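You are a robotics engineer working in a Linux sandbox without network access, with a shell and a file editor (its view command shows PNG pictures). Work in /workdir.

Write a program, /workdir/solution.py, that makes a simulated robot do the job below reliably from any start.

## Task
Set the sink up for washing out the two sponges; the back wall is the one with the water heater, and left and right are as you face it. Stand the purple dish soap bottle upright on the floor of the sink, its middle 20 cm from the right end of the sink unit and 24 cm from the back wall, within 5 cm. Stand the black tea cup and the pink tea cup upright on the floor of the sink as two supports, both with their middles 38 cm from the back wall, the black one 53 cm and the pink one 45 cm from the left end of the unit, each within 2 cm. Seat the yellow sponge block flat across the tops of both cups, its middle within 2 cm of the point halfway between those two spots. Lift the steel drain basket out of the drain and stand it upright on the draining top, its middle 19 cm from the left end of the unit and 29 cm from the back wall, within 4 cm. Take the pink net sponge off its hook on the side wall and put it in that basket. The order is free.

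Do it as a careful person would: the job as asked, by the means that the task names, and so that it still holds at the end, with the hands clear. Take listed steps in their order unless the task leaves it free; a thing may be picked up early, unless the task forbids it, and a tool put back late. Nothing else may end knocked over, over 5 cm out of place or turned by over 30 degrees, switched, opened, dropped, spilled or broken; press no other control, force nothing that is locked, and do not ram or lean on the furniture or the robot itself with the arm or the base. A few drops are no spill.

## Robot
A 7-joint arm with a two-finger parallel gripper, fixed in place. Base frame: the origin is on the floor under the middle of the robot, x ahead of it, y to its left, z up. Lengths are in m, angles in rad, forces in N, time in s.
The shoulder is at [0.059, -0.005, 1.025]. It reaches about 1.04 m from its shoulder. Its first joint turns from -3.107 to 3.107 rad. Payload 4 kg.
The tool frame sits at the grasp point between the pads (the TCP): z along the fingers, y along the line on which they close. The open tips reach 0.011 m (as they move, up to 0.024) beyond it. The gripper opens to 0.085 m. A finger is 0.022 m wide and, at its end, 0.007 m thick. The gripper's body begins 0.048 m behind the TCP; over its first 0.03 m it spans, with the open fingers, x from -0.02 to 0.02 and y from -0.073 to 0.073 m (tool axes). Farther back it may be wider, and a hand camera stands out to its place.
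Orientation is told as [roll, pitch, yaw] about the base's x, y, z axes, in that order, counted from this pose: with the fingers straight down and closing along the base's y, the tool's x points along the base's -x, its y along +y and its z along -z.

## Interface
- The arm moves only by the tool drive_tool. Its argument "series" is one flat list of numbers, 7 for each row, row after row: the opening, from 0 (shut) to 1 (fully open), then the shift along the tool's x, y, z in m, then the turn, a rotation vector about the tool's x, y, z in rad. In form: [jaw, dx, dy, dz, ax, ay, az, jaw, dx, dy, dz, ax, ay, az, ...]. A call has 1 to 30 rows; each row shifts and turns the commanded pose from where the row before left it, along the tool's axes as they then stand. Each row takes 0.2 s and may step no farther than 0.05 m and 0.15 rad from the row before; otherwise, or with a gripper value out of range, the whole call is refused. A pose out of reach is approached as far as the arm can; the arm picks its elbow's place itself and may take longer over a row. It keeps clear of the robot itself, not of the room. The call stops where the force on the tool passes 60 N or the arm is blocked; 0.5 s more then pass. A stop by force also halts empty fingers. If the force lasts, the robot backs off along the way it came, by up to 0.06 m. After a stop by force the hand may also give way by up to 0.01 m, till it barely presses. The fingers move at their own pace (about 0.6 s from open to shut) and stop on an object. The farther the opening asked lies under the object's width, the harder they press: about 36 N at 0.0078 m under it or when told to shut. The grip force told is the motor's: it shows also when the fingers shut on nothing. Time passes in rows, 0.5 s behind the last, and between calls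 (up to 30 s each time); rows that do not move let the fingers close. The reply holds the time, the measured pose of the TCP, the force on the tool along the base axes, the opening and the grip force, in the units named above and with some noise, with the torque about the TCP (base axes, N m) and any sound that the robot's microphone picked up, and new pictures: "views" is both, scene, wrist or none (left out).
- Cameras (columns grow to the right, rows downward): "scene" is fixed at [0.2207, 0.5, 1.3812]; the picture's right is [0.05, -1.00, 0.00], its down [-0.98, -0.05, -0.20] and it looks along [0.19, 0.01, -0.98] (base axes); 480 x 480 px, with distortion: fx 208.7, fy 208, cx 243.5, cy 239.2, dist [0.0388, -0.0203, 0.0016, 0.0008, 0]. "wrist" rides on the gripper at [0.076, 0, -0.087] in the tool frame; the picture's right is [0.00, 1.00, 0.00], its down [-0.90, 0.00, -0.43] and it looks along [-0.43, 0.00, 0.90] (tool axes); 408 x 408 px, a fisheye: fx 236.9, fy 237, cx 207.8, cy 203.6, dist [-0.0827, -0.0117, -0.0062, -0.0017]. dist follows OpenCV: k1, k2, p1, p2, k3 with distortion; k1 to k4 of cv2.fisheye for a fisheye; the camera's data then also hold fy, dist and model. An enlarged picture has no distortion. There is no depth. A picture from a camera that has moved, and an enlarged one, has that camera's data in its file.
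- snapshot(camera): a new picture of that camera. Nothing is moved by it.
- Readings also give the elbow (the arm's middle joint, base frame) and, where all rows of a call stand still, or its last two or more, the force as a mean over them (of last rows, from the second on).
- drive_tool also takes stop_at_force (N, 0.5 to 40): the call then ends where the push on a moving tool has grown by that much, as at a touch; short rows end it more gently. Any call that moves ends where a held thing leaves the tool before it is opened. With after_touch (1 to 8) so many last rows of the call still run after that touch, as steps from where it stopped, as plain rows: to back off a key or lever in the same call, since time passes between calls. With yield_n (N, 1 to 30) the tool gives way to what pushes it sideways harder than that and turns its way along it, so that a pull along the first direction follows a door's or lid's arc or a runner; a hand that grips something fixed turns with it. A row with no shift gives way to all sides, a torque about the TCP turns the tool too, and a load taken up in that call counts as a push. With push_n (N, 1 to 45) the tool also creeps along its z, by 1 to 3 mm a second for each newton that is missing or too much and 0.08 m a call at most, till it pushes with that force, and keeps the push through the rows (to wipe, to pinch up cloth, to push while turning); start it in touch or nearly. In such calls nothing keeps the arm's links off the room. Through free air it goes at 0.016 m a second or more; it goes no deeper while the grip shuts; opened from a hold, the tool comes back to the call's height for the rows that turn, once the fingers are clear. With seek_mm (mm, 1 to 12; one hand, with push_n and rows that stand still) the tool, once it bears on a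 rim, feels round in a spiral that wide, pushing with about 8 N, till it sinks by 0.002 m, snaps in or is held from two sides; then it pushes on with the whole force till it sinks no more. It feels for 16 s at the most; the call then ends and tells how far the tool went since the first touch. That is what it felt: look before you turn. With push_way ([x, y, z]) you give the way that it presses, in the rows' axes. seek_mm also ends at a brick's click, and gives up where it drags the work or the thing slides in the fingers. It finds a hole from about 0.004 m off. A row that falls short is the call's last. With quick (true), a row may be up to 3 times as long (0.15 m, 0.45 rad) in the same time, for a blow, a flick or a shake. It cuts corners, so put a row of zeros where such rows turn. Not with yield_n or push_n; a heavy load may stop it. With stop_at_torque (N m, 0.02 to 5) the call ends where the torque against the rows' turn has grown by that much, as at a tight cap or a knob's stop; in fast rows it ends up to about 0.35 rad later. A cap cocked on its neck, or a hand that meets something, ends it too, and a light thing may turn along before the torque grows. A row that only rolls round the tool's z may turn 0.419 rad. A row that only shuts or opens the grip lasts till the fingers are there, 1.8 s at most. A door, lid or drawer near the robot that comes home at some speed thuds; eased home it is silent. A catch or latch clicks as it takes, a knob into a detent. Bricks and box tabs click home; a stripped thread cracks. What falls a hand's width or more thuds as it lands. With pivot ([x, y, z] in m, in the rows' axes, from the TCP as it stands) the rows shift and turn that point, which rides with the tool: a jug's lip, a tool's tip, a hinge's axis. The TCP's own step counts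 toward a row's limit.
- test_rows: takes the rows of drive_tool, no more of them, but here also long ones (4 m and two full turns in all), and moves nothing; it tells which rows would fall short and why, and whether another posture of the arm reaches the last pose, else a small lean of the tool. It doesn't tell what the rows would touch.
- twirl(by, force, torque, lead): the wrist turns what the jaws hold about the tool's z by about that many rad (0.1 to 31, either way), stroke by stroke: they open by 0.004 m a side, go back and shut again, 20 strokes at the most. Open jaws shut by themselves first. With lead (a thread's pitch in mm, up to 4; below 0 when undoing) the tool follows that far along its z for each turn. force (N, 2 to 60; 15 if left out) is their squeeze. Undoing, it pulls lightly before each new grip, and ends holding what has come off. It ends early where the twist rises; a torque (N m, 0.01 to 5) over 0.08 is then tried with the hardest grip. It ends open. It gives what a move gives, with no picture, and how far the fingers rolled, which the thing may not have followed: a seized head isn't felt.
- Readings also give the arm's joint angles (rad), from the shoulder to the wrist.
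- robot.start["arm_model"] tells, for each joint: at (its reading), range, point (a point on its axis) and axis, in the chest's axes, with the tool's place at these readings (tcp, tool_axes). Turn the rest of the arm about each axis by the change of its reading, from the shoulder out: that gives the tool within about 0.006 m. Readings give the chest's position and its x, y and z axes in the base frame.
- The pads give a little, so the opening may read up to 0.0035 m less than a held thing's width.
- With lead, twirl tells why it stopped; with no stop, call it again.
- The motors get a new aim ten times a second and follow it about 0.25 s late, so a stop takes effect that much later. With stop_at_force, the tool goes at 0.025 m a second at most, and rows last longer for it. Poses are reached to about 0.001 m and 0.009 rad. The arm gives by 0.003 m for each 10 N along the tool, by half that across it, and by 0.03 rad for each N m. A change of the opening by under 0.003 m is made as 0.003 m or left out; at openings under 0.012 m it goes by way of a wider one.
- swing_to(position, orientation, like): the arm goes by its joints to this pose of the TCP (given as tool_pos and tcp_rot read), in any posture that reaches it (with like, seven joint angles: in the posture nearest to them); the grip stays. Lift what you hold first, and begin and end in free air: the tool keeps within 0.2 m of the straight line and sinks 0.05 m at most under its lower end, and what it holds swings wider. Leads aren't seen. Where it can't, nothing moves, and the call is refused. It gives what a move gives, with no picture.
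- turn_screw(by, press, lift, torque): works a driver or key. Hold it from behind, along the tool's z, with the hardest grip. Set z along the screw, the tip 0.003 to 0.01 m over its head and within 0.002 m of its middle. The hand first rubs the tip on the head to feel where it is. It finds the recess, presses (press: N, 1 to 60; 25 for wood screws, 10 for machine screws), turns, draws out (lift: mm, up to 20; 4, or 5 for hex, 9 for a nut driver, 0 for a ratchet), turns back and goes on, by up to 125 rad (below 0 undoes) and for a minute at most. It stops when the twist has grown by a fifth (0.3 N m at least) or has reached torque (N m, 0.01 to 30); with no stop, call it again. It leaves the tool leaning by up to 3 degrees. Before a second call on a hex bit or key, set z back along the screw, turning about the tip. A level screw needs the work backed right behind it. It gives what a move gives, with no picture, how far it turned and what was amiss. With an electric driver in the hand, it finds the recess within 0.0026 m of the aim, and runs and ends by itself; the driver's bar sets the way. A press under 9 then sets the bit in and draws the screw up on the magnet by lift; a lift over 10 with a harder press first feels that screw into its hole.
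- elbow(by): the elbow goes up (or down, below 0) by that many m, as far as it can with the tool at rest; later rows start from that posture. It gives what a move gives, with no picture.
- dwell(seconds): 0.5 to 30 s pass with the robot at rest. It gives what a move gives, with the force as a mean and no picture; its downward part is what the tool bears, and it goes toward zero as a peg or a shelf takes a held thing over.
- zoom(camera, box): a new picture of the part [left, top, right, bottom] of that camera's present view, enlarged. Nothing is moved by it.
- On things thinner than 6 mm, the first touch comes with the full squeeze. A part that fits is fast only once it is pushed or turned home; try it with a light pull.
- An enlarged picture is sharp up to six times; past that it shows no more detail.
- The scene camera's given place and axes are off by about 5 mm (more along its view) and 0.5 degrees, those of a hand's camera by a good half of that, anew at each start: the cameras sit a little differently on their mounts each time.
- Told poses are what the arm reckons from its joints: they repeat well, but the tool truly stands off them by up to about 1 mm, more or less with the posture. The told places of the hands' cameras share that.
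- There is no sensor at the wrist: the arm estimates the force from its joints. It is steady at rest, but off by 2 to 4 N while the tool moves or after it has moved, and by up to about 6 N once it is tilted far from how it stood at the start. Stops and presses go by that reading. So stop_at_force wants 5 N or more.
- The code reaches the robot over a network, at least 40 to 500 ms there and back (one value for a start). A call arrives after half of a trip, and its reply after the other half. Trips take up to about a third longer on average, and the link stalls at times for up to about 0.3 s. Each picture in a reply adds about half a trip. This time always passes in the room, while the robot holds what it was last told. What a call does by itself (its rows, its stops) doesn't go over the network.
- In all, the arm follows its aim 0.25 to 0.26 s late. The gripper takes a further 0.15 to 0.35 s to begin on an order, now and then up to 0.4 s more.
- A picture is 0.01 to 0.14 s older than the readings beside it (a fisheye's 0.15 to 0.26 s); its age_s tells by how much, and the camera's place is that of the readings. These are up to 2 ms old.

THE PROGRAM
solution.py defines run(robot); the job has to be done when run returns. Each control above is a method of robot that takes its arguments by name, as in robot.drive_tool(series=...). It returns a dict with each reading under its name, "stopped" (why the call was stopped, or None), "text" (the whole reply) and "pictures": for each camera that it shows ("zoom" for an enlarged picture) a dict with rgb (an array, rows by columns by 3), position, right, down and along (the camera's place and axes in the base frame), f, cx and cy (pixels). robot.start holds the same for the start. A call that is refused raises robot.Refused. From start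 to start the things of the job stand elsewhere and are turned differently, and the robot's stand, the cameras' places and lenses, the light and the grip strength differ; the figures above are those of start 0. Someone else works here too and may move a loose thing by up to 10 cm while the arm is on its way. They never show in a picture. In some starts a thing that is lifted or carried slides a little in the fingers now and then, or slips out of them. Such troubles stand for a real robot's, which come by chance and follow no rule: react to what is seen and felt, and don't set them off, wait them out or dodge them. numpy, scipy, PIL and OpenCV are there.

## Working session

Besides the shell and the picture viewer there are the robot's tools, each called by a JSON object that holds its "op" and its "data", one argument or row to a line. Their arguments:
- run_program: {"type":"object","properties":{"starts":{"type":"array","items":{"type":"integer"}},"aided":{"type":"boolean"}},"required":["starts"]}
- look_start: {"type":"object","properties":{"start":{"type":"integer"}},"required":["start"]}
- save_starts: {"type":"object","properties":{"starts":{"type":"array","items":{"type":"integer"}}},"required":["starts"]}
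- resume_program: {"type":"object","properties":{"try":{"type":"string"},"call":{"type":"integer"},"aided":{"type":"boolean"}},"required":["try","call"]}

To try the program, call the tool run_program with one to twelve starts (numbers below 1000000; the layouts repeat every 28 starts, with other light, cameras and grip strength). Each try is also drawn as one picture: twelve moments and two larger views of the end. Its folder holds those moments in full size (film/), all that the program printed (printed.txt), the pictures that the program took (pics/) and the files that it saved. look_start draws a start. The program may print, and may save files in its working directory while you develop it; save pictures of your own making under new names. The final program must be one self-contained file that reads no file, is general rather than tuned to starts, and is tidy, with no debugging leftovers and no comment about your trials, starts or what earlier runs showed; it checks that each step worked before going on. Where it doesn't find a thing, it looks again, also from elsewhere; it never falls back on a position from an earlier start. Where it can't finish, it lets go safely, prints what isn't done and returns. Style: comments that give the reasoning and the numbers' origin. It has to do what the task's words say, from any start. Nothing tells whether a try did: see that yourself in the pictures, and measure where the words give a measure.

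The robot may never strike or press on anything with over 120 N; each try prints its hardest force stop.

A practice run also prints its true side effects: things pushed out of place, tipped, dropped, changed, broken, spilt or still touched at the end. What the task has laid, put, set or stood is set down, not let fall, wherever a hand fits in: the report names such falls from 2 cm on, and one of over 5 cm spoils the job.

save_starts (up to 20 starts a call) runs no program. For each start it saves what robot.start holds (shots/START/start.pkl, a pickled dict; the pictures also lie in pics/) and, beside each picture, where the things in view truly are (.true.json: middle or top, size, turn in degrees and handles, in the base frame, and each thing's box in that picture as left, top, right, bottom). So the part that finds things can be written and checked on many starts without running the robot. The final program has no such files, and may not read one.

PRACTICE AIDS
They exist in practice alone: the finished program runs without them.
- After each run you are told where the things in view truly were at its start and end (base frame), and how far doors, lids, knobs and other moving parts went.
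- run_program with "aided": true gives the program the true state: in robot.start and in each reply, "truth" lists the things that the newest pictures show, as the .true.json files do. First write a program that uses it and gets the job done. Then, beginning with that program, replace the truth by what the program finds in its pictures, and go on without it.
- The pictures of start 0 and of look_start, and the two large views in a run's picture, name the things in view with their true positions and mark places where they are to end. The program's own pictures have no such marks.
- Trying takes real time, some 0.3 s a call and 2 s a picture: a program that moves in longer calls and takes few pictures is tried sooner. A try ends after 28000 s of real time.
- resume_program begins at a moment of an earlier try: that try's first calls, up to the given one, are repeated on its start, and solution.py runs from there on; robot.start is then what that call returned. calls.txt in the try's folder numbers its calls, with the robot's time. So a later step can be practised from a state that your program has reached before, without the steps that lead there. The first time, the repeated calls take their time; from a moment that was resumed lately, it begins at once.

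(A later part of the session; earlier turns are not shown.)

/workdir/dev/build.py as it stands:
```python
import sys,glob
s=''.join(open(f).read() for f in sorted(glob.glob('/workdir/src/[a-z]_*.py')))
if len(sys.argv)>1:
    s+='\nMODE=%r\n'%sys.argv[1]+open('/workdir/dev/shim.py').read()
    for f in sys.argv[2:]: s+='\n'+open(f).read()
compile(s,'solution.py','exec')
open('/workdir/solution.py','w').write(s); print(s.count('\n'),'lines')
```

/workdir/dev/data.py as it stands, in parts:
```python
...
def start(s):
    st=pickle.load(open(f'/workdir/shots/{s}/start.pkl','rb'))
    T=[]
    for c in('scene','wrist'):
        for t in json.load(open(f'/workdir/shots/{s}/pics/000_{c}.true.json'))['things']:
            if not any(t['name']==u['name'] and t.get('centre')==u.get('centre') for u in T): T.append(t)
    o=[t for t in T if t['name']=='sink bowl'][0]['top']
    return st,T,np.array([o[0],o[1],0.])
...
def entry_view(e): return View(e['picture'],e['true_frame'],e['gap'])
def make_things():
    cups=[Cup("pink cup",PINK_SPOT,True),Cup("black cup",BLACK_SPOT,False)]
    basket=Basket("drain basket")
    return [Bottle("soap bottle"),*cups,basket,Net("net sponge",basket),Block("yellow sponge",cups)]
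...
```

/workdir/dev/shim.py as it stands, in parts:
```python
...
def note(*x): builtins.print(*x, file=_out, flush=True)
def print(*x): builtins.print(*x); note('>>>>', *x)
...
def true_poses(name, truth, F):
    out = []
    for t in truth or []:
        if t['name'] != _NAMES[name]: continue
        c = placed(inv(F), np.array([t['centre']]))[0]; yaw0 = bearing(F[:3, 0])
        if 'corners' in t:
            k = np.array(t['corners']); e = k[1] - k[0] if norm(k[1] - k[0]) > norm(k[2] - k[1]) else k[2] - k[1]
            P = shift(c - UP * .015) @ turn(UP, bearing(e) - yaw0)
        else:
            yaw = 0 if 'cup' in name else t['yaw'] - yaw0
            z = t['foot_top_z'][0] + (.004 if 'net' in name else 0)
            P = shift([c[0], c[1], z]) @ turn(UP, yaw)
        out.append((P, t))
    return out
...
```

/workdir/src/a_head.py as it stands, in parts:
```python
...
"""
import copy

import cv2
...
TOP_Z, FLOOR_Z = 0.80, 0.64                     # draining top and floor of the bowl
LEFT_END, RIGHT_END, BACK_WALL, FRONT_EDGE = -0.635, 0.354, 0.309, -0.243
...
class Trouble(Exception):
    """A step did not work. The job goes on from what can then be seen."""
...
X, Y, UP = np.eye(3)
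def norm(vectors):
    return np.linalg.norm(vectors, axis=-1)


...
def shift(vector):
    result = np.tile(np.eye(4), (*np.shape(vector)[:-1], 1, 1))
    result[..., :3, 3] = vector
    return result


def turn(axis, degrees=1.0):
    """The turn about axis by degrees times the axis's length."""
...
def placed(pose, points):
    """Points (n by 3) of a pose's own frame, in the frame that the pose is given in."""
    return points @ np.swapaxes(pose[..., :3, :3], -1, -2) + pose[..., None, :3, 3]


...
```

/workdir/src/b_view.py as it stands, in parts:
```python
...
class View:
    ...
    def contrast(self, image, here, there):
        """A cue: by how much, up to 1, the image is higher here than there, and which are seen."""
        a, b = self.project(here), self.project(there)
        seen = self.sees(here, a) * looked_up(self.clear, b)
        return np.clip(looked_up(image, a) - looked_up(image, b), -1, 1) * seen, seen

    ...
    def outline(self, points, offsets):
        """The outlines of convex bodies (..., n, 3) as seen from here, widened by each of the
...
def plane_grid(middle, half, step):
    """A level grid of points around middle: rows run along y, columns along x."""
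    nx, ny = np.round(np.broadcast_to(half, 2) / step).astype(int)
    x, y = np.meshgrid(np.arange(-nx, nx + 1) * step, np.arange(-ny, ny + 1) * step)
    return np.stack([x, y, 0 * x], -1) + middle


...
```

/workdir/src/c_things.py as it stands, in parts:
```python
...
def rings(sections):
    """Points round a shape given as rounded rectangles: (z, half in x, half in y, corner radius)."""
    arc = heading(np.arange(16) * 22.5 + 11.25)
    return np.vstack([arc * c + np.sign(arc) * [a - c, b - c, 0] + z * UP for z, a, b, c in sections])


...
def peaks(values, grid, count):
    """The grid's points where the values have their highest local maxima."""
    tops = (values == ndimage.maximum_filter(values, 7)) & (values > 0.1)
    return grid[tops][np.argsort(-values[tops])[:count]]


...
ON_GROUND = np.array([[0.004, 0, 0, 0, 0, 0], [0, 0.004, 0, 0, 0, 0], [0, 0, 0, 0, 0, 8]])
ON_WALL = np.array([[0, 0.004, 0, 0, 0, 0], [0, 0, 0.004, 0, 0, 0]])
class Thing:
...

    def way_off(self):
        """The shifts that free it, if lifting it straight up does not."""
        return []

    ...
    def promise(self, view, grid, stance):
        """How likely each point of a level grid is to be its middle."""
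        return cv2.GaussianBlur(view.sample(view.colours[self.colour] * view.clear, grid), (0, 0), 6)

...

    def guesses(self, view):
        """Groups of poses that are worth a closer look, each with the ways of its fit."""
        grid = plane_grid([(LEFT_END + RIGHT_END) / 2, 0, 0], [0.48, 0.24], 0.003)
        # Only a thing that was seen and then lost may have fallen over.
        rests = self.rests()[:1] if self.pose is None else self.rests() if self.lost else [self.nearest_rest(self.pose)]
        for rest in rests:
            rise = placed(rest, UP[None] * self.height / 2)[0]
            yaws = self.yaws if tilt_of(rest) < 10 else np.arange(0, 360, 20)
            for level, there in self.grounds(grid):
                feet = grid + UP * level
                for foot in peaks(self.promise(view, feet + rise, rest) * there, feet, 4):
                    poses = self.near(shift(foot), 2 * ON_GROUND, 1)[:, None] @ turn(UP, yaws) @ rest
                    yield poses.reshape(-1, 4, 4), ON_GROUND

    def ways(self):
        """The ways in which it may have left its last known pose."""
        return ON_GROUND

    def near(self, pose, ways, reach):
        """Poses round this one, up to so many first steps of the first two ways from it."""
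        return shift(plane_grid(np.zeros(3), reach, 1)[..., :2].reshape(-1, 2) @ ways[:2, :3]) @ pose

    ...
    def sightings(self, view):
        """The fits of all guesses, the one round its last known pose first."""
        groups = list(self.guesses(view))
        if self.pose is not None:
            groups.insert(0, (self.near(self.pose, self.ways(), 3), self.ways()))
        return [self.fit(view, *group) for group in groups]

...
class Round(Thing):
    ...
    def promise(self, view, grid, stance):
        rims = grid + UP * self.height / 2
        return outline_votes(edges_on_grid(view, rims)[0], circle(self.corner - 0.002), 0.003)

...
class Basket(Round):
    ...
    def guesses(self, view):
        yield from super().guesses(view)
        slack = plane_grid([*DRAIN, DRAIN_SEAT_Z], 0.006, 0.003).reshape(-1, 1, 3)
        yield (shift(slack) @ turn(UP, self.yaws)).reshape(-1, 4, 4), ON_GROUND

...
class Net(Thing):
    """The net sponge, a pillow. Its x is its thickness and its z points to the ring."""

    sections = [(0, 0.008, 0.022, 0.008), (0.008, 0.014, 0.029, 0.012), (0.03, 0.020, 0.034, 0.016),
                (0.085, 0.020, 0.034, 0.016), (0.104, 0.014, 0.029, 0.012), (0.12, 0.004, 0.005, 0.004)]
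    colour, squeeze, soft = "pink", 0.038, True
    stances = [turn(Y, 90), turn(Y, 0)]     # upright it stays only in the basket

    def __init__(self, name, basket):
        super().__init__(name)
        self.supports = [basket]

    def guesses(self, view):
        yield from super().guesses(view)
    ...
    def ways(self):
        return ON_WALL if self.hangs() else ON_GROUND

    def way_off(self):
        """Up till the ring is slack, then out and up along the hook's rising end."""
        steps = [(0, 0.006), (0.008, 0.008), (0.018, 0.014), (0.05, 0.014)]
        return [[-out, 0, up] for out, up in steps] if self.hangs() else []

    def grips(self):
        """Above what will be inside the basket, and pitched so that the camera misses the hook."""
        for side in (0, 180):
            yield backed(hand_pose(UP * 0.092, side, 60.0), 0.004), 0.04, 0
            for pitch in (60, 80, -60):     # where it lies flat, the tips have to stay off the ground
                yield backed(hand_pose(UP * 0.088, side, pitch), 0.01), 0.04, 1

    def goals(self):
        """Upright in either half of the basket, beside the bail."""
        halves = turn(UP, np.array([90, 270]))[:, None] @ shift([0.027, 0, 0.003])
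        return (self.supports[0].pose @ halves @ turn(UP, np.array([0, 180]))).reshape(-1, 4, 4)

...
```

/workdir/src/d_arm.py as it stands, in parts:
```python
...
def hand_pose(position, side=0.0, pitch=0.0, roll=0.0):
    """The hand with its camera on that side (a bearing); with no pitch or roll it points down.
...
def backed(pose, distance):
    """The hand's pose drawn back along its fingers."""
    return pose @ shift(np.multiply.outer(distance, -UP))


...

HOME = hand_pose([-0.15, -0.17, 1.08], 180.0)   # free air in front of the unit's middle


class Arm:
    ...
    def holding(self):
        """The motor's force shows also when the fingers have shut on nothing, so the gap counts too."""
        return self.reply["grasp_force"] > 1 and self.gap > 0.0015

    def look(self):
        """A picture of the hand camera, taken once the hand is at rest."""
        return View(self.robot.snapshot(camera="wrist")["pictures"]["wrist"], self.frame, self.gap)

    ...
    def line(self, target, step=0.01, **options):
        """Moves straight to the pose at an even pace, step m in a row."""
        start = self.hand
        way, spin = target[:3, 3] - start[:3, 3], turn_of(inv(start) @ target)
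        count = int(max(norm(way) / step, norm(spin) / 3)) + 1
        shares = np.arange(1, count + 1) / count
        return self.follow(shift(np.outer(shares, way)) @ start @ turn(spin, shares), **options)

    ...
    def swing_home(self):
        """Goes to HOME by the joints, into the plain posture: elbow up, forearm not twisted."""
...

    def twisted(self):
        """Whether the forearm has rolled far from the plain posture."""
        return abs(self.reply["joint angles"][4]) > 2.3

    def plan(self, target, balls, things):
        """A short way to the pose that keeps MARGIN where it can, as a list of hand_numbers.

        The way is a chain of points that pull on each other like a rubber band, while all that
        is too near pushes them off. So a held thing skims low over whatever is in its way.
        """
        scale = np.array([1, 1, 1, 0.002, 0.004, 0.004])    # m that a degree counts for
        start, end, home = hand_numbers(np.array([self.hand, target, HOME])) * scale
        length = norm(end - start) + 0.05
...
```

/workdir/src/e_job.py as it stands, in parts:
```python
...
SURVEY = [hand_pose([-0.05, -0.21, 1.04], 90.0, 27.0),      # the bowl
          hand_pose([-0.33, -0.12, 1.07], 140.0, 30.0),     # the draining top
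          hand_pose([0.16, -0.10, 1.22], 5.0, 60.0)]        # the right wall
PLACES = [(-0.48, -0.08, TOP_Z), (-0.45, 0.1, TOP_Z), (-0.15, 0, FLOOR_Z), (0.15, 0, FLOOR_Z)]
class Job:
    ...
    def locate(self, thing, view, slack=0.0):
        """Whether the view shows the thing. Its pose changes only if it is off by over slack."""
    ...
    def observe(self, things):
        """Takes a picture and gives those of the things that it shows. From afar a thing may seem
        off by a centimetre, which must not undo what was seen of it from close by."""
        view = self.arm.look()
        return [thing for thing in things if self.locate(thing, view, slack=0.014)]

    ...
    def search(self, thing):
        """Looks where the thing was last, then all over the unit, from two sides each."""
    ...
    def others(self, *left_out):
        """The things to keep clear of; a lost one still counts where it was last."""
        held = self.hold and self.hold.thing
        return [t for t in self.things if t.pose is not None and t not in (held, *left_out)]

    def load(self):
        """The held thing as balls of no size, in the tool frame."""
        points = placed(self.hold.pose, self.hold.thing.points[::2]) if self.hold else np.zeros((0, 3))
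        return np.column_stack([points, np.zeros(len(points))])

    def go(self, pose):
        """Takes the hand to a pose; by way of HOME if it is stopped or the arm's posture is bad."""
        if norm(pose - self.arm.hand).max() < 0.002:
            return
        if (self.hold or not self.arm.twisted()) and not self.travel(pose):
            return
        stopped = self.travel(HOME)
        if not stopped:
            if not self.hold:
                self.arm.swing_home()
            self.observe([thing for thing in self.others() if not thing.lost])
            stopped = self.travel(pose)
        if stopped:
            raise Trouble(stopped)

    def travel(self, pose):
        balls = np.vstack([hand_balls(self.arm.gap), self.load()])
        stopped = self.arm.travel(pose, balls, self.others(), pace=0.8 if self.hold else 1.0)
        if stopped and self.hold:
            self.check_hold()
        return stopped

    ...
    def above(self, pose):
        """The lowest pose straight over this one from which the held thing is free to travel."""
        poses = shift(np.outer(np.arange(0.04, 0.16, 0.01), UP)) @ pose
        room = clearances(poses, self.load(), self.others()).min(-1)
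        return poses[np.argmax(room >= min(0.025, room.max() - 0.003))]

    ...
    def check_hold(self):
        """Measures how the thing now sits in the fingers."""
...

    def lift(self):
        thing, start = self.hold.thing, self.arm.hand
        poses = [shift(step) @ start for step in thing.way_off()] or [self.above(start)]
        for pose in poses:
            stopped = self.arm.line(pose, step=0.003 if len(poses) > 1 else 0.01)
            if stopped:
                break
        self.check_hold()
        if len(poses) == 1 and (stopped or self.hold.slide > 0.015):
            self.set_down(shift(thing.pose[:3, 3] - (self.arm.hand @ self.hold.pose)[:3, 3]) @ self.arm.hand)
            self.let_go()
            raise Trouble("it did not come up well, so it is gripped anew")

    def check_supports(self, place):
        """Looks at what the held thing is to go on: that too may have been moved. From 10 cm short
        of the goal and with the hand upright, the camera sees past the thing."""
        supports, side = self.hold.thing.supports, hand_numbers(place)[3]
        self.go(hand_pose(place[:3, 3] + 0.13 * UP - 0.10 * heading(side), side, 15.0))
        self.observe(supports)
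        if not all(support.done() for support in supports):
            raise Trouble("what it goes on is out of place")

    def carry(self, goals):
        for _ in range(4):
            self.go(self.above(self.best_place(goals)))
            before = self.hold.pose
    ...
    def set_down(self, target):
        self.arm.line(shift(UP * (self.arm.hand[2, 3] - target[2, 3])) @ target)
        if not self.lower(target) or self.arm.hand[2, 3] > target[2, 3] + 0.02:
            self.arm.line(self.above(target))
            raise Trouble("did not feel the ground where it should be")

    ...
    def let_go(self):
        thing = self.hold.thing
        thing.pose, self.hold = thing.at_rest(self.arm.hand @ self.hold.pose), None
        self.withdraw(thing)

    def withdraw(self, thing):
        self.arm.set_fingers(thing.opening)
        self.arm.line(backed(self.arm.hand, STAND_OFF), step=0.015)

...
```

View /workdir/dev/m.png

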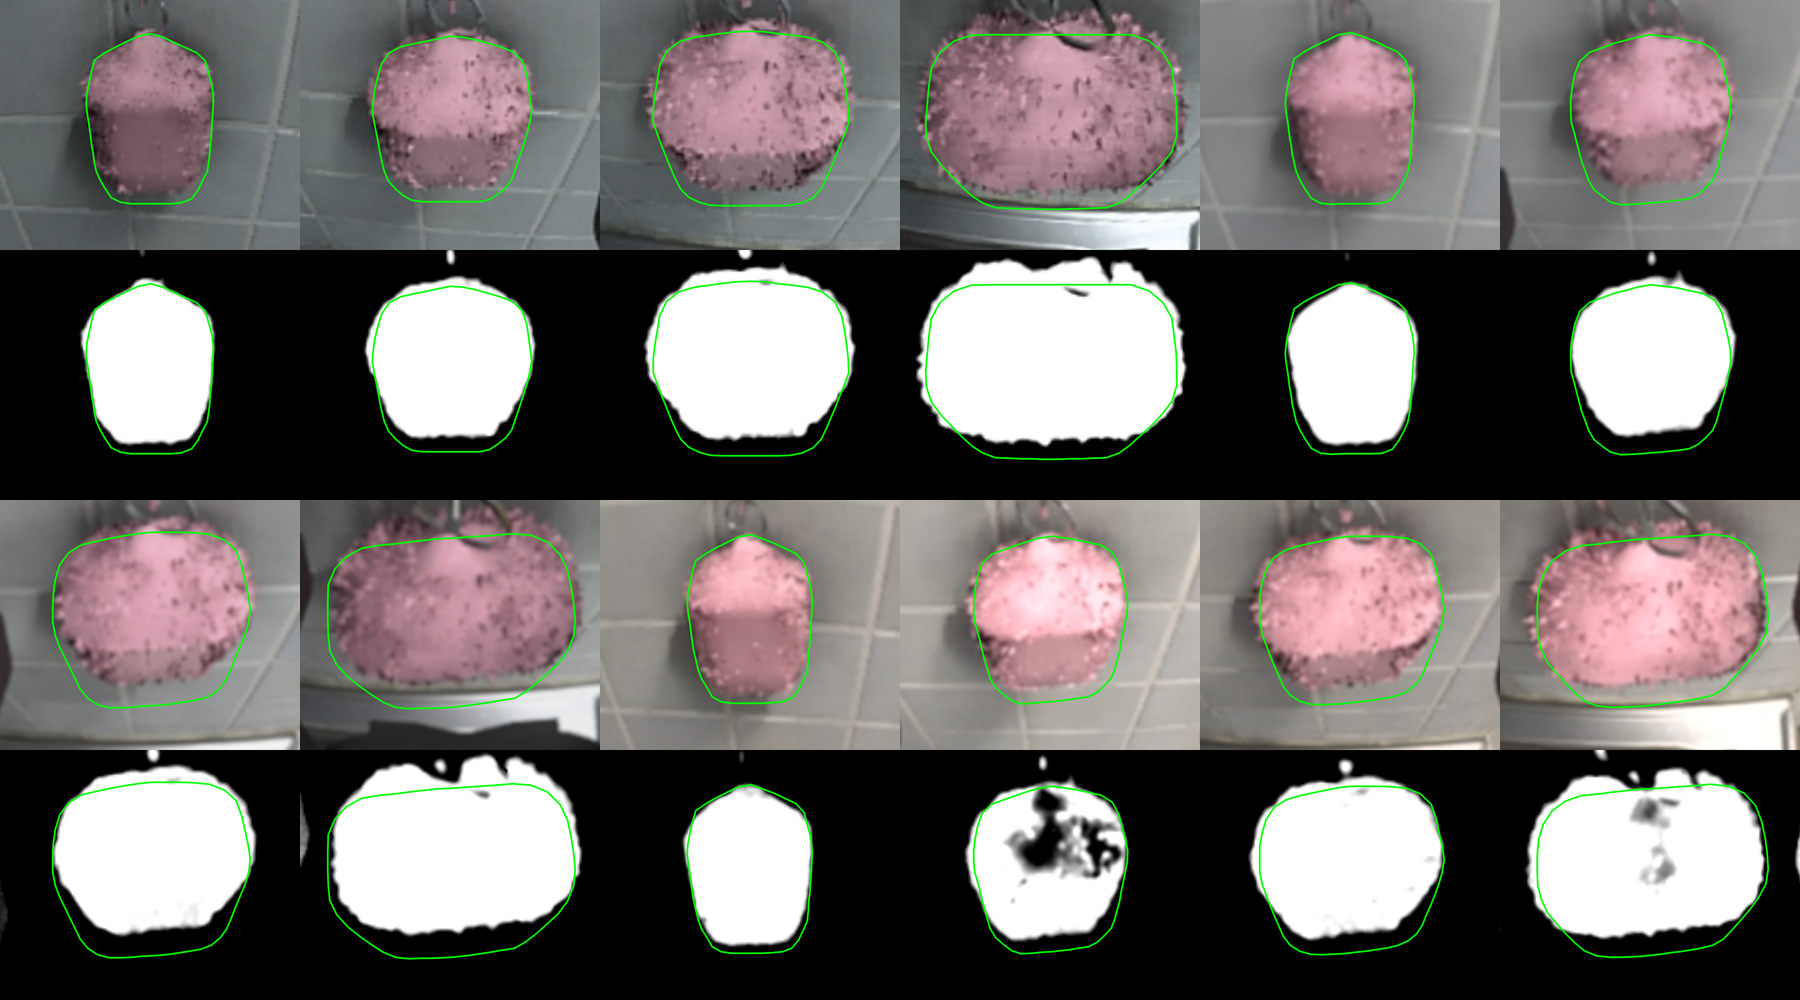

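```bash
cd /workdir && cat > dev/t_net3.py <<'EOF'
exec(open('/workdir/dev/data.py').read())
D=[d for d in pickle.load(open('/tmp/net.pkl','rb')) if 'pick' not in d[2]['tag']]
th=make_things()[4]
V=[(entry_view(e),P) for run,i,e,P,t in D if not(run=='016_start27' and i>42)]
for v,P in V: v.colours['pink']=ndimage.binary_fill_holes(v.colours['pink']>.5)*1.0
def sec(p):
    a,b,c,z1,a1,b1,z2,z3,a4,b4,z4,a0,b0=p
    return [(0,a0,b0,min(a0,.008)),(z1,a1,b1,min(a1,.012)),(z2,a,b,c),(z3,a,b,c),(z4,a4,b4,min(a4,.012)),(.12,.004,.005,.004)]
p0=np.array([.02,.034,.016,.008,.014,.029,.03,.085,.014,.029,.104,.008,.022,0,0])
def cost(p):
    th.points=rings(sec(p[:13])); s=0
    for v,P in V:
        rims,_=v.outline(placed(shift([p[13],0,p[14]])@P,th.points),[-.001,-.002,-.004,.001,.002,.004])
        s+=v.contrast(v.colours['pink'],rims[:3],rims[3:])[0].mean()
    return -s/len(V)+30*((p-p0)**2).sum()
p=p0.copy(); c=cost(p); print(c)
for st in (.002,.002,.002,.001,.001,.001,.001):
    for k in range(15):
        for sg in(1,-1):
            q=p.copy(); q[k]+=sg*st; cq=cost(q)
            if cq<c: p,c=q,cq; break
    print(round(c,3),(p*1000).round())
print(np.round(sec(p[:13]),3))
EOF
python dev/t_net3.py
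```

```text
-0.3685663938522339
-0.488 [ 18.  34.  18.  10.  12.  27.  32.  87.  16.  27. 106.   6.  20.   2.   0.]
-0.578 [ 16.  34.  16.  12.  10.  27.  34.  89.  14.  27. 106.   4.  18.   4.  -2.]
-0.596 [ 16.  34.  14.  14.  10.  29.  36.  91.  14.  25. 106.   2.  20.   4.  -2.]
-0.614 [ 17.  34.  13.  15.  10.  29.  37.  92.  15.  24. 106.   2.  21.   5.  -2.]
-0.622 [ 17.  34.  12.  14.  10.  29.  38.  92.  15.  23. 106.   3.  22.   5.  -2.]
-0.624 [ 17.  34.  12.  15.  10.  29.  39.  92.  15.  23. 106.   3.  23.   5.  -2.]
-0.625 [ 17.  34.  12.  15.  10.  29.  40.  92.  15.  23. 106.   3.  23.   5.  -2.]
[[0.    0.003 0.023 0.003]
 [0.015 0.01  0.029 0.01 ]
 [0.04  0.017 0.034 0.012]
 [0.092 0.017 0.034 0.012]
 [0.106 0.015 0.023 0.012]
 [0.12  0.004 0.005 0.004]]
```

```bash
cd /workdir && grep -v "look\|   at \|unseen\|held truth\|slide" runs/016_start26/out.txt | sed -n 8,38p | sed 's/gap.* q/ q/' | cut -c1-150; python - <<'EOF'
import pickle,numpy as np
st=pickle.load(open('/workdir/shots/26/start.pkl','rb')); print(st['arm_model'])
EOF
```

```text
  #5 drive_tool t=15 [-0.05  -0.21   1.04  90.072 27.044  0.053]  q [ 0.3 -0.3 -0.1  2.2 -0.3  0.8  0.6] el 0.02 
  #7 drive_tool t=19 [ -0.33   -0.12    1.07  139.787  30.023  -0.208]  q [ 0.7  0.  -0.5  1.9 -0.3  0.8  0.7] el -0.00 
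  #9 drive_tool t=24 [-0.085 -0.109  1.146 72.64  44.805  0.   ]  q [ 0.1 -0.4 -0.6  2.  -0.1  0.6 -0.2] el 0.14 
  #10 elbow t=25 [-0.085 -0.109  1.145 72.64  44.691  0.   ]  q [ 0.2 -0.4 -0.5  2.1  0.   0.6 -0.3] el 0.11 
  #11 drive_tool t=30 [ 0.16  -0.101  1.22   4.671 60.103  0.173]  q [ 0.3  0.2 -0.6  1.6  1.2  1.5 -1.8] el -0.04 
move soap bottle
pick soap bottle
  #13 drive_tool t=35 [-0.179 -0.084  1.107 66.968 49.962 -0.   ]  q [ 0.5 -0.1 -0.9  2.1  1.   0.9 -1.6] el 0.02 
  #14 drive_tool t=38 [ -0.517  -0.063   0.995 128.925  39.992   0.048]  q [ 0.9  0.6 -1.   1.8  1.3  0.6 -1.2] el -0.15 
  #15 elbow t=40 [ -0.517  -0.065   0.995 128.925  39.992   0.048]  q [ 1.3  0.4 -0.4  1.8  0.8  0.3 -0.8] el -0.05 
close_in soap bottle
  #17 drive_tool t=44 [ -0.537  -0.042   0.96  126.373  39.821   0.239]  q [ 1.4  0.5 -0.2  1.8  0.9  0.3 -1. ] el -0.04 
  #19 drive_tool t=47 [ -0.553  -0.017   0.926 127.571  39.993  -0.429]  q [ 1.5  0.6 -0.2  1.7  1.   0.2 -1. ] el -0.03 
  #21 drive_tool t=50 [ -0.554  -0.017   0.926 127.956  39.993  -0.334]  q [ 1.5  0.6 -0.2  1.7  1.   0.2 -1. ] el -0.03 
lift soap bottle
  #23 drive_tool t=52 [ -0.553  -0.018   0.965 127.973  39.878  -0.43 ]  q [ 1.4  0.5 -0.3  1.7  0.9  0.3 -0.9] el -0.05 
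carry soap bottle
  #25 drive_tool t=56 [ -0.305  -0.003   0.965 122.851  37.013   0.196]  q [ 0.5  0.4 -0.8  2.   0.6  0.2 -0.3] el -0.09 
  #26 drive_tool t=59 [ -0.072  -0.008   0.877 114.736  39.19    0.096]  q [-0.1  0.6 -0.8  2.2  0.7 -0.   0. ] el -0.14 
  #27 elbow t=62 [ -0.072  -0.008   0.877 114.695  39.19   -0.   ]  q [ 0.2  0.5 -0.3  2.2  1.4 -0.3 -0.7] el -0.06 
  #28 drive_tool t=65 [  0.155   0.061   0.806 109.077  39.764  -0.669]  q [ 0.   0.8 -0.1  1.7  1.9 -0.6 -1. ] el -0.02 
set_down soap bottle
  #30 drive_tool t=66 [  0.156   0.062   0.806 108.924  40.164  -0.095]  q [ 0.   0.9 -0.1  1.7  1.9 -0.6 -1. ] el -0.02 
  #31 drive_tool t=71 [  0.156   0.061   0.765 108.997  39.993  -0.191]  q [-0.   0.9 -0.1  1.7  1.8 -0.5 -0.9] el -0.03 stopped in row 20: the force 
let_go soap bottle
  #32 drive_tool t=73 [  0.156   0.061   0.765 108.997  39.993  -0.191]  q [-0.   0.9 -0.1  1.7  1.8 -0.5 -0.9] el -0.03 
  #33 drive_tool t=75 [  0.175   0.005   0.834 108.903  39.993  -0.143]  q [-0.1  0.8 -0.1  1.8  2.  -0.6 -1. ] el -0.02 
move pink cup
pick pink cup
  #35 drive_tool t=79 [ -0.109  -0.05    0.891 134.093  32.315  -0.255]  q [ 0.4  0.4 -0.1  2.1  2.2 -0.5 -1.2] el -0.02 
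  #36 drive_tool t=83 [ -0.392  -0.106   0.942 160.105  25.21   -0.107]  q [ 1.2  0.3 -0.1  1.9  2.7 -0.6 -2. ] el -0.01 
{'at': [0.47508, 0.50999, -0.28815, 1.41023, 0.14731, 1.2411, 2.3651], 'range': [[-3.05433, 3.05433], [-2.19911, 2.19911], [-3.05433, 3.05433], [0.03491, 2.53073], [-3.05433, 3.05433], [-2.04204, 2.04204], [-3.05433, 3.05433]], 'point': [[0.06, 0.0, -0.1284], [0.0625, -0.0048, 0.0], [0.1567, 0.0365, 0.1836], [0.2438, 0.0882, 0.3681], [0.3804, 0.2311, 0.3018], [0.4518, 0.3015, 0.2677], [0.4519, 0.3018, 0.1002]], 'axis': [[0.0, 0.0, 1.0], [-0.4574, 0.8892, 0.0], [-0.434, -0.2233, -0.8728], [-0.6592, 0.7391, 0.1387], [-0.6756, -0.6631, 0.3224], [-0.7005, 0.7136, -0.0002], [-0.0012, -0.0009, 1.0]], 'slides': [False, False, False, False, False, False, False], 'tcp': [0.4521, 0.3019, -0.0418], 'tool_axes': [[-1.0, 0.0004, -0.0012], [0.0004, 1.0, 0.0009], [0.0012, 0.0009, -1.0]]}
```

```bash
cd /workdir && cat > dev/ed.py <<'EOF'
def sub(f,a,b,n=1):
    s=open(f).read(); assert s.count(a)>=1,(f,a); open(f,'w').write(s.replace(a,b) if n==0 else s.replace(a,b,n))
def between(f,a,b,new):
    s=open(f).read(); i=s.index(a); j=s.index(b,i); open(f,'w').write(s[:i]+new+s[j:])
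H,V,T,A,J=('/workdir/src/'+n for n in('a_head.py','b_view.py','c_things.py','d_arm.py','e_job.py'))
EOF
python - <<'EOF'
exec(open('/workdir/dev/ed.py').read())
sub(A,'''HOME = hand_pose([-0.15, -0.17, 1.08], 180.0)   # free air in front of the unit's middle
''','''HOME = hand_pose([-0.15, -0.17, 1.08], 180.0)   # free air in front of the unit's middle
STRAIGHT = hand_pose([-0.15, -0.10, 1.0], 90.0, 42.0)       # the same, with the wrist nearly straight
''')
between(A,'    def twisted(self):','    def plan(','''    def twisted(self):
        """Whether the wrist is bent the other way or rolled far: its joints would soon end."""
        roll, bend = self.reply["joint angles"][4:6]
        return bend < -0.1 or abs(roll) > 2.6

''')
between(J,'    def go(self, pose):','    def travel(','''    def go(self, pose):
        """Takes the hand to a pose. If it is stopped, it looks round from HOME and tries again."""
        if norm(pose - self.arm.hand).max() < 0.002:
            return
        if self.arm.twisted() and not self.hold and not self.travel(STRAIGHT):
            with contextlib.suppress(self.robot.Refused):
                self.arm.swing_home()       # only a straight wrist unwinds without a wide swing
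        stopped = self.travel(pose)
        if stopped and not self.travel(HOME):
            self.observe([thing for thing in self.others() if not thing.lost])
            stopped = self.travel(pose)
        if stopped:
            raise Trouble(stopped)

''')
sub(H,"import copy\n","import contextlib\nimport copy\n")
between(T,"    sections = [(0, 0.008, 0.022, 0.008)",'    colour, squeeze, soft = "pink"','''    sections = [(0, 0.003, 0.023, 0.003), (0.015, 0.010, 0.029, 0.010), (0.04, 0.017, 0.034, 0.012),
                (0.092, 0.017, 0.034, 0.012), (0.106, 0.015, 0.023, 0.012), (0.12, 0.004, 0.005, 0.004)]
''')
between(T,"    def guesses(self, view):\n        yield from super().guesses(view)\n        # On its hook","    def way_off(",'''    def guesses(self, view):
        """On its hook it hangs flat before the right wall, its middle 2.3 cm from the unit's end.
        A level view tells its height there; the steep ones from close by then tell the rest."""
        yield from super().guesses(view)
        wall = plane_grid(np.zeros(3), 0.3, 0.003)[..., [2, 0, 1]] + [RIGHT_END - 0.023, 0, TOP_Z + 0.4]
        for middle in peaks(self.promise(view, wall, None), wall, 2):
            sight = middle - view.position
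            if self.lost and sight[0] > 0.85 * norm(sight):
                yield self.near(shift(middle - UP * self.height / 2), ON_WALL, 4), ON_WALL

    def hangs(self):
        return self.middle[2] > TOP_Z + 0.2

''')
between(T,"    def ways(self):\n        \"\"\"The ways","    def near(","")
sub(T,"self.near(self.pose, self.ways(), 3), self.ways()","self.near(self.pose, ON_GROUND, 3), ON_GROUND")
sub(T,"yield backed(hand_pose(UP * 0.092, side, 60.0), 0.004), 0.04, 0","yield backed(hand_pose(UP * 0.088, side, 60.0), 0.007), 0.04, 0")
sub(T,"yield backed(hand_pose(UP * 0.088, side, pitch), 0.01), 0.04, 1","yield backed(hand_pose(UP * 0.086, side, pitch), 0.012), 0.04, 1")
sub(T,"shift([0.027, 0, 0.003])","shift([0.026, 0, 0.006])")
sub(J,"hand_pose([0.16, -0.10, 1.22], 5.0, 60.0)]","hand_pose([0.09, -0.10, 1.15], 10.0, 68.0)]")
between(J,"    def lift(self):","    def check_supports(",'''    def lift(self):
        thing, start = self.hold.thing, self.arm.hand
        if thing.way_off():
            self.unhook([shift(step) @ start for step in thing.way_off()])
            return
        stopped = self.arm.line(self.above(start))
        self.check_hold()
        if stopped or self.hold.slide > 0.015:
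            self.set_down(shift(thing.pose[:3, 3] - (self.arm.hand @ self.hold.pose)[:3, 3]) @ self.arm.hand)
            self.let_go()
            raise Trouble("it did not come up well, so it is gripped anew")

    def unhook(self, poses):
        """A ring that stays on its hook pulls with over 10 N at the end; the noise is up to 4 N."""
        start, before = self.arm.hand, np.array(self.arm.reply["wrist_force"])
        for pose in poses:
            self.arm.line(pose, step=0.003)
        if self.arm.holding() and norm(self.arm.reply["wrist_force"] - before) > 8:
            self.arm.line(start, step=0.003)
            thing, self.hold = self.hold.thing, None
            self.withdraw(thing)
            raise Trouble("it did not come off the hook")
        self.check_hold()

''')
S='dev/shim.py'
sub(S,"+ (.004 if 'net' in name else 0)\n","+ (.002 if 'net' in name else 0)\n            if 'net' in name and z > 1.05: c = c + [.005, 0, 0]\n")
EOF
cat > dev/x2.py <<'EOF'
def before_run(job):
    st=pickle.load(open('/workdir/shots/26/start.pkl','rb')) if False else None
    job.arm.frame=shift([0.4856,0.2792,0])@turn(UP,-44.88)
    job.robot.start=dict(job.robot.start,arm_model=dict(point=[[0,0,0],[0.0625,-0.0048,0]]))
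    note('twisted',job.arm.twisted())
    job.go(SURVEY[2]); job.arm.look()
    job.locate(job.things[4],job.arm.look())
EOF
python dev/build.py log dev/x2.py
```

```text
1472 lines
```

{"op": "resume_program", "data": {
  "try": "016_start26",
  "call": 53,
  "aided": true
}}

```text
start 26: the program ran to its end; ended at 143 s after 8 calls; force stops 0; side effects: none; picture: runs/017_start26/film.png
truly, at the start (base frame, m): dish soap bottle middle [0.085, 0.665, 0.894], turned -7.0 degrees; sink bowl top [0.485, 0.279, 0.64], turned -45.0 degrees; tea cup middle [-0.007, 0.603, 0.839], turned -145.0 degrees; tea cup middle [0.119, 0.519, 0.839], turned 31.0 degrees; kitchen sponge middle [0.516, 0.135, 0.655]; drain basket middle [0.52, 0.311, 0.588], turned -25.0 degrees; draining top top [0.127, 0.58, 0.8], turned -45.0 degrees; net sponge middle [0.662, -0.005, 1.163], turned -40.0 degrees; heater outlet lever middle [0.513, 0.338, 0.94], turned to 0.0 degrees (shut 0.0, open 70.0); heater outlet hose middle [0.483, 0.453, 0.988], turned to 0.0 degrees (shut 0.0, open 40.0); cold tap spout middle [0.675, 0.344, 0.922], turned to 0.0 degrees (shut 0.0, open 100.0); heater ignition button middle [0.451, 0.522, 1.093], slid to -0.0 (shut 0.0, open 0.005); heater temperature dial middle [0.462, 0.533, 1.093], turned to 100.0 degrees (shut 0.0, open 200.0); heater water valve middle [0.655, 0.47, 1.049], turned to 180.0 degrees (shut 0.0, open 180.0); heater capacity slider middle [0.459, 0.576, 1.018], slid to 0.032 (shut 0.0, open 0.032); cold tap handle middle [0.693, 0.432, 1.042], turned to 0.0 degrees (shut 0.0, open 150.0)
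truly, at the end (base frame, m): dish soap bottle middle [0.642, 0.22, 0.734], turned -26.0 degrees; sink bowl top [0.485, 0.279, 0.64], turned -45.0 degrees; tea cup middle [-0.007, 0.603, 0.839], turned -145.0 degrees; tea cup middle [0.303, 0.36, 0.679], turned 36.0 degrees; kitchen sponge middle [0.516, 0.135, 0.655]; drain basket middle [0.52, 0.311, 0.588], turned -25.0 degrees; draining top top [0.127, 0.58, 0.8], turned -45.0 degrees; net sponge middle [0.662, -0.005, 1.163], turned -40.0 degrees; heater outlet lever middle [0.513, 0.338, 0.94], turned to 0.0 degrees (shut 0.0, open 70.0); heater outlet hose middle [0.483, 0.453, 0.988], turned to 0.0 degrees (shut 0.0, open 40.0); cold tap spout middle [0.675, 0.344, 0.922], turned to 0.0 degrees (shut 0.0, open 100.0); cold tap handle middle [0.693, 0.432, 1.042], turned to 0.0 degrees (shut 0.0, open 150.0); heater ignition button middle [0.451, 0.522, 1.093], slid to -0.0 (shut 0.0, open 0.005); heater water valve middle [0.655, 0.47, 1.049], turned to 180.0 degrees (shut 0.0, open 180.0); heater temperature dial middle [0.462, 0.533, 1.093], turned to 100.0 degrees (shut 0.0, open 200.0)
truly, parts that move: heater outlet lever turns from 0 (shut) to 70 (open) degrees: 0 at the start, 0 to 0 on the way, 0 at the end; heater outlet hose turns from 0 (shut) to 40 (open) degrees: 0 at the start, 0 to 0 on the way, 0 at the end; cold tap spout turns from 0 (shut) to 100 (open) degrees: 0 at the start, 0 to 0 on the way, 0 at the end; heater ignition button slides from 0 (shut) to 5 (open) mm: -0 at the start, -0 to -0 on the way, -0 at the end; heater temperature dial turns from 0 (shut) to 200 (open) degrees: 100 at the start, 100 to 100 on the way, 100 at the end; heater water valve turns from 0 (shut) to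 180 (open) degrees: 180 at the start, 180 to 180 on the way, 180 at the end; heater capacity slider slides from 0 (shut) to 32 (open) mm: 32 at the start, 32 to 32 on the way, 32 at the end; cold tap handle turns from 0 (shut) to 150 (open) degrees: 0 at the start, 0 to 0 on the way, 0 at the end
```

```bash
cd /workdir && cut -c1-200 runs/017*/out.txt
```

```text
twisted True
  #1 drive_tool t=112 [ -0.148  -0.09    0.901 126.47   31.627   0.257] gap 0.0853 0.0 F [ 2.6 -3.6 -0.2] q [ 0.3  0.3 -0.4  2.3  2.1 -0.3 -1.4] el -0.04 
  #2 drive_tool t=117 [-0.15  -0.1    1.    89.777 42.17  -0.   ] gap 0.0853 0.0 F [ 2.3 -3.3 -1. ] q [-0.2 -0.1 -1.1  2.4  2.8 -0.1 -2.9] el 0.06 
  #3 swing_to t=130 [ -0.15   -0.17    1.08  179.846   0.115   0.057] gap 0.0848 0.0 F [ 1.  -0.8 -0.9] q [ 0.8  0.1 -0.1  1.7  0.   1.4  1.4] el -0.00 
  #4 drive_tool t=134 [ -0.07   -0.143   1.104 122.99   21.314  -0.382] gap 0.0853 0.1 F [ 1.  -2.6 -1. ] q [ 0.5 -0.1  0.1  1.8 -0.3  1.2  1. ] el -0.00 
  #5 drive_tool t=137 [ 0.01  -0.119  1.126 66.067 44.29  -0.091] gap 0.0853 0.0 F [ 3.1 -3.2 -1.1] q [ 0.2 -0.3 -0.3  2.1  0.   0.6 -0.1] el 0.06 
  #6 drive_tool t=142 [ 0.089 -0.1    1.15   9.691 67.897  0.386] gap 0.0853 0.1 F [1.7 0.1 1. ] q [ 0.6  0.3 -0.5  1.9  1.3  1.5 -2.2] el -0.04 
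  #7 look 0 start
  #8 look 1 start
   at net sponge [ 0.331 -0.074  1.088] 0.0 tilt 0 scores [0.77] [] err [ 0.  2. -4.] -5
cpu 0.20913550699999994
```

```bash
cd /workdir && python dev/build.py log && cat > dev/rep.py <<'EOF'
import sys,glob,re,pickle,numpy as np
for f in sorted(glob.glob('/workdir/runs/%s*/out.txt'%sys.argv[1]),key=lambda f:(f.split('/')[-2][:3],int(f.split('/')[-2].split('start')[1]))):
    L=open(f).read().split('\n'); print('==',f.split('/')[-2], [l for l in L if l.startswith('cpu')][0][:7], 'swings',sum('swing_to' in l for l in L),'elbow',sum(' elbow t' in l for l in L),'searches',sum(l.startswith('search') for l in L),'close_ins',sum(l.startswith('close_in') for l in L),
      'max el %.2f'%max(abs(float(x)) for l in L for x in re.findall(r' el (\S+)',l) if 'swing' not in l), [l.split('score')[1][:5]+l.split('err')[1] for l in L if 'sink score' in l][-1])
    tag=''
    for i,l in enumerate(L):
        if l and not l.startswith(' ') and not l.startswith('>'): tag=l
        if 'ARM NEAR' in l or 'BIGERR' in l or 'NOT IN TRUTH' in l or l.startswith('>>>>') or 'blocked' in l or ('unseen' in l and not tag.startswith('survey') and not tag.startswith('search')) or 'sound' in l: print('  ',i+1,tag[:22],'|',re.sub(r'gap.* q \[.*?\]','',l.strip())[:130])
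    if len(sys.argv)>2:
        for i,l in enumerate(L):
            if re.search(sys.argv[2],l): print('  ',i+1,l.strip()[:150])
EOF
```

```text
1464 lines
```

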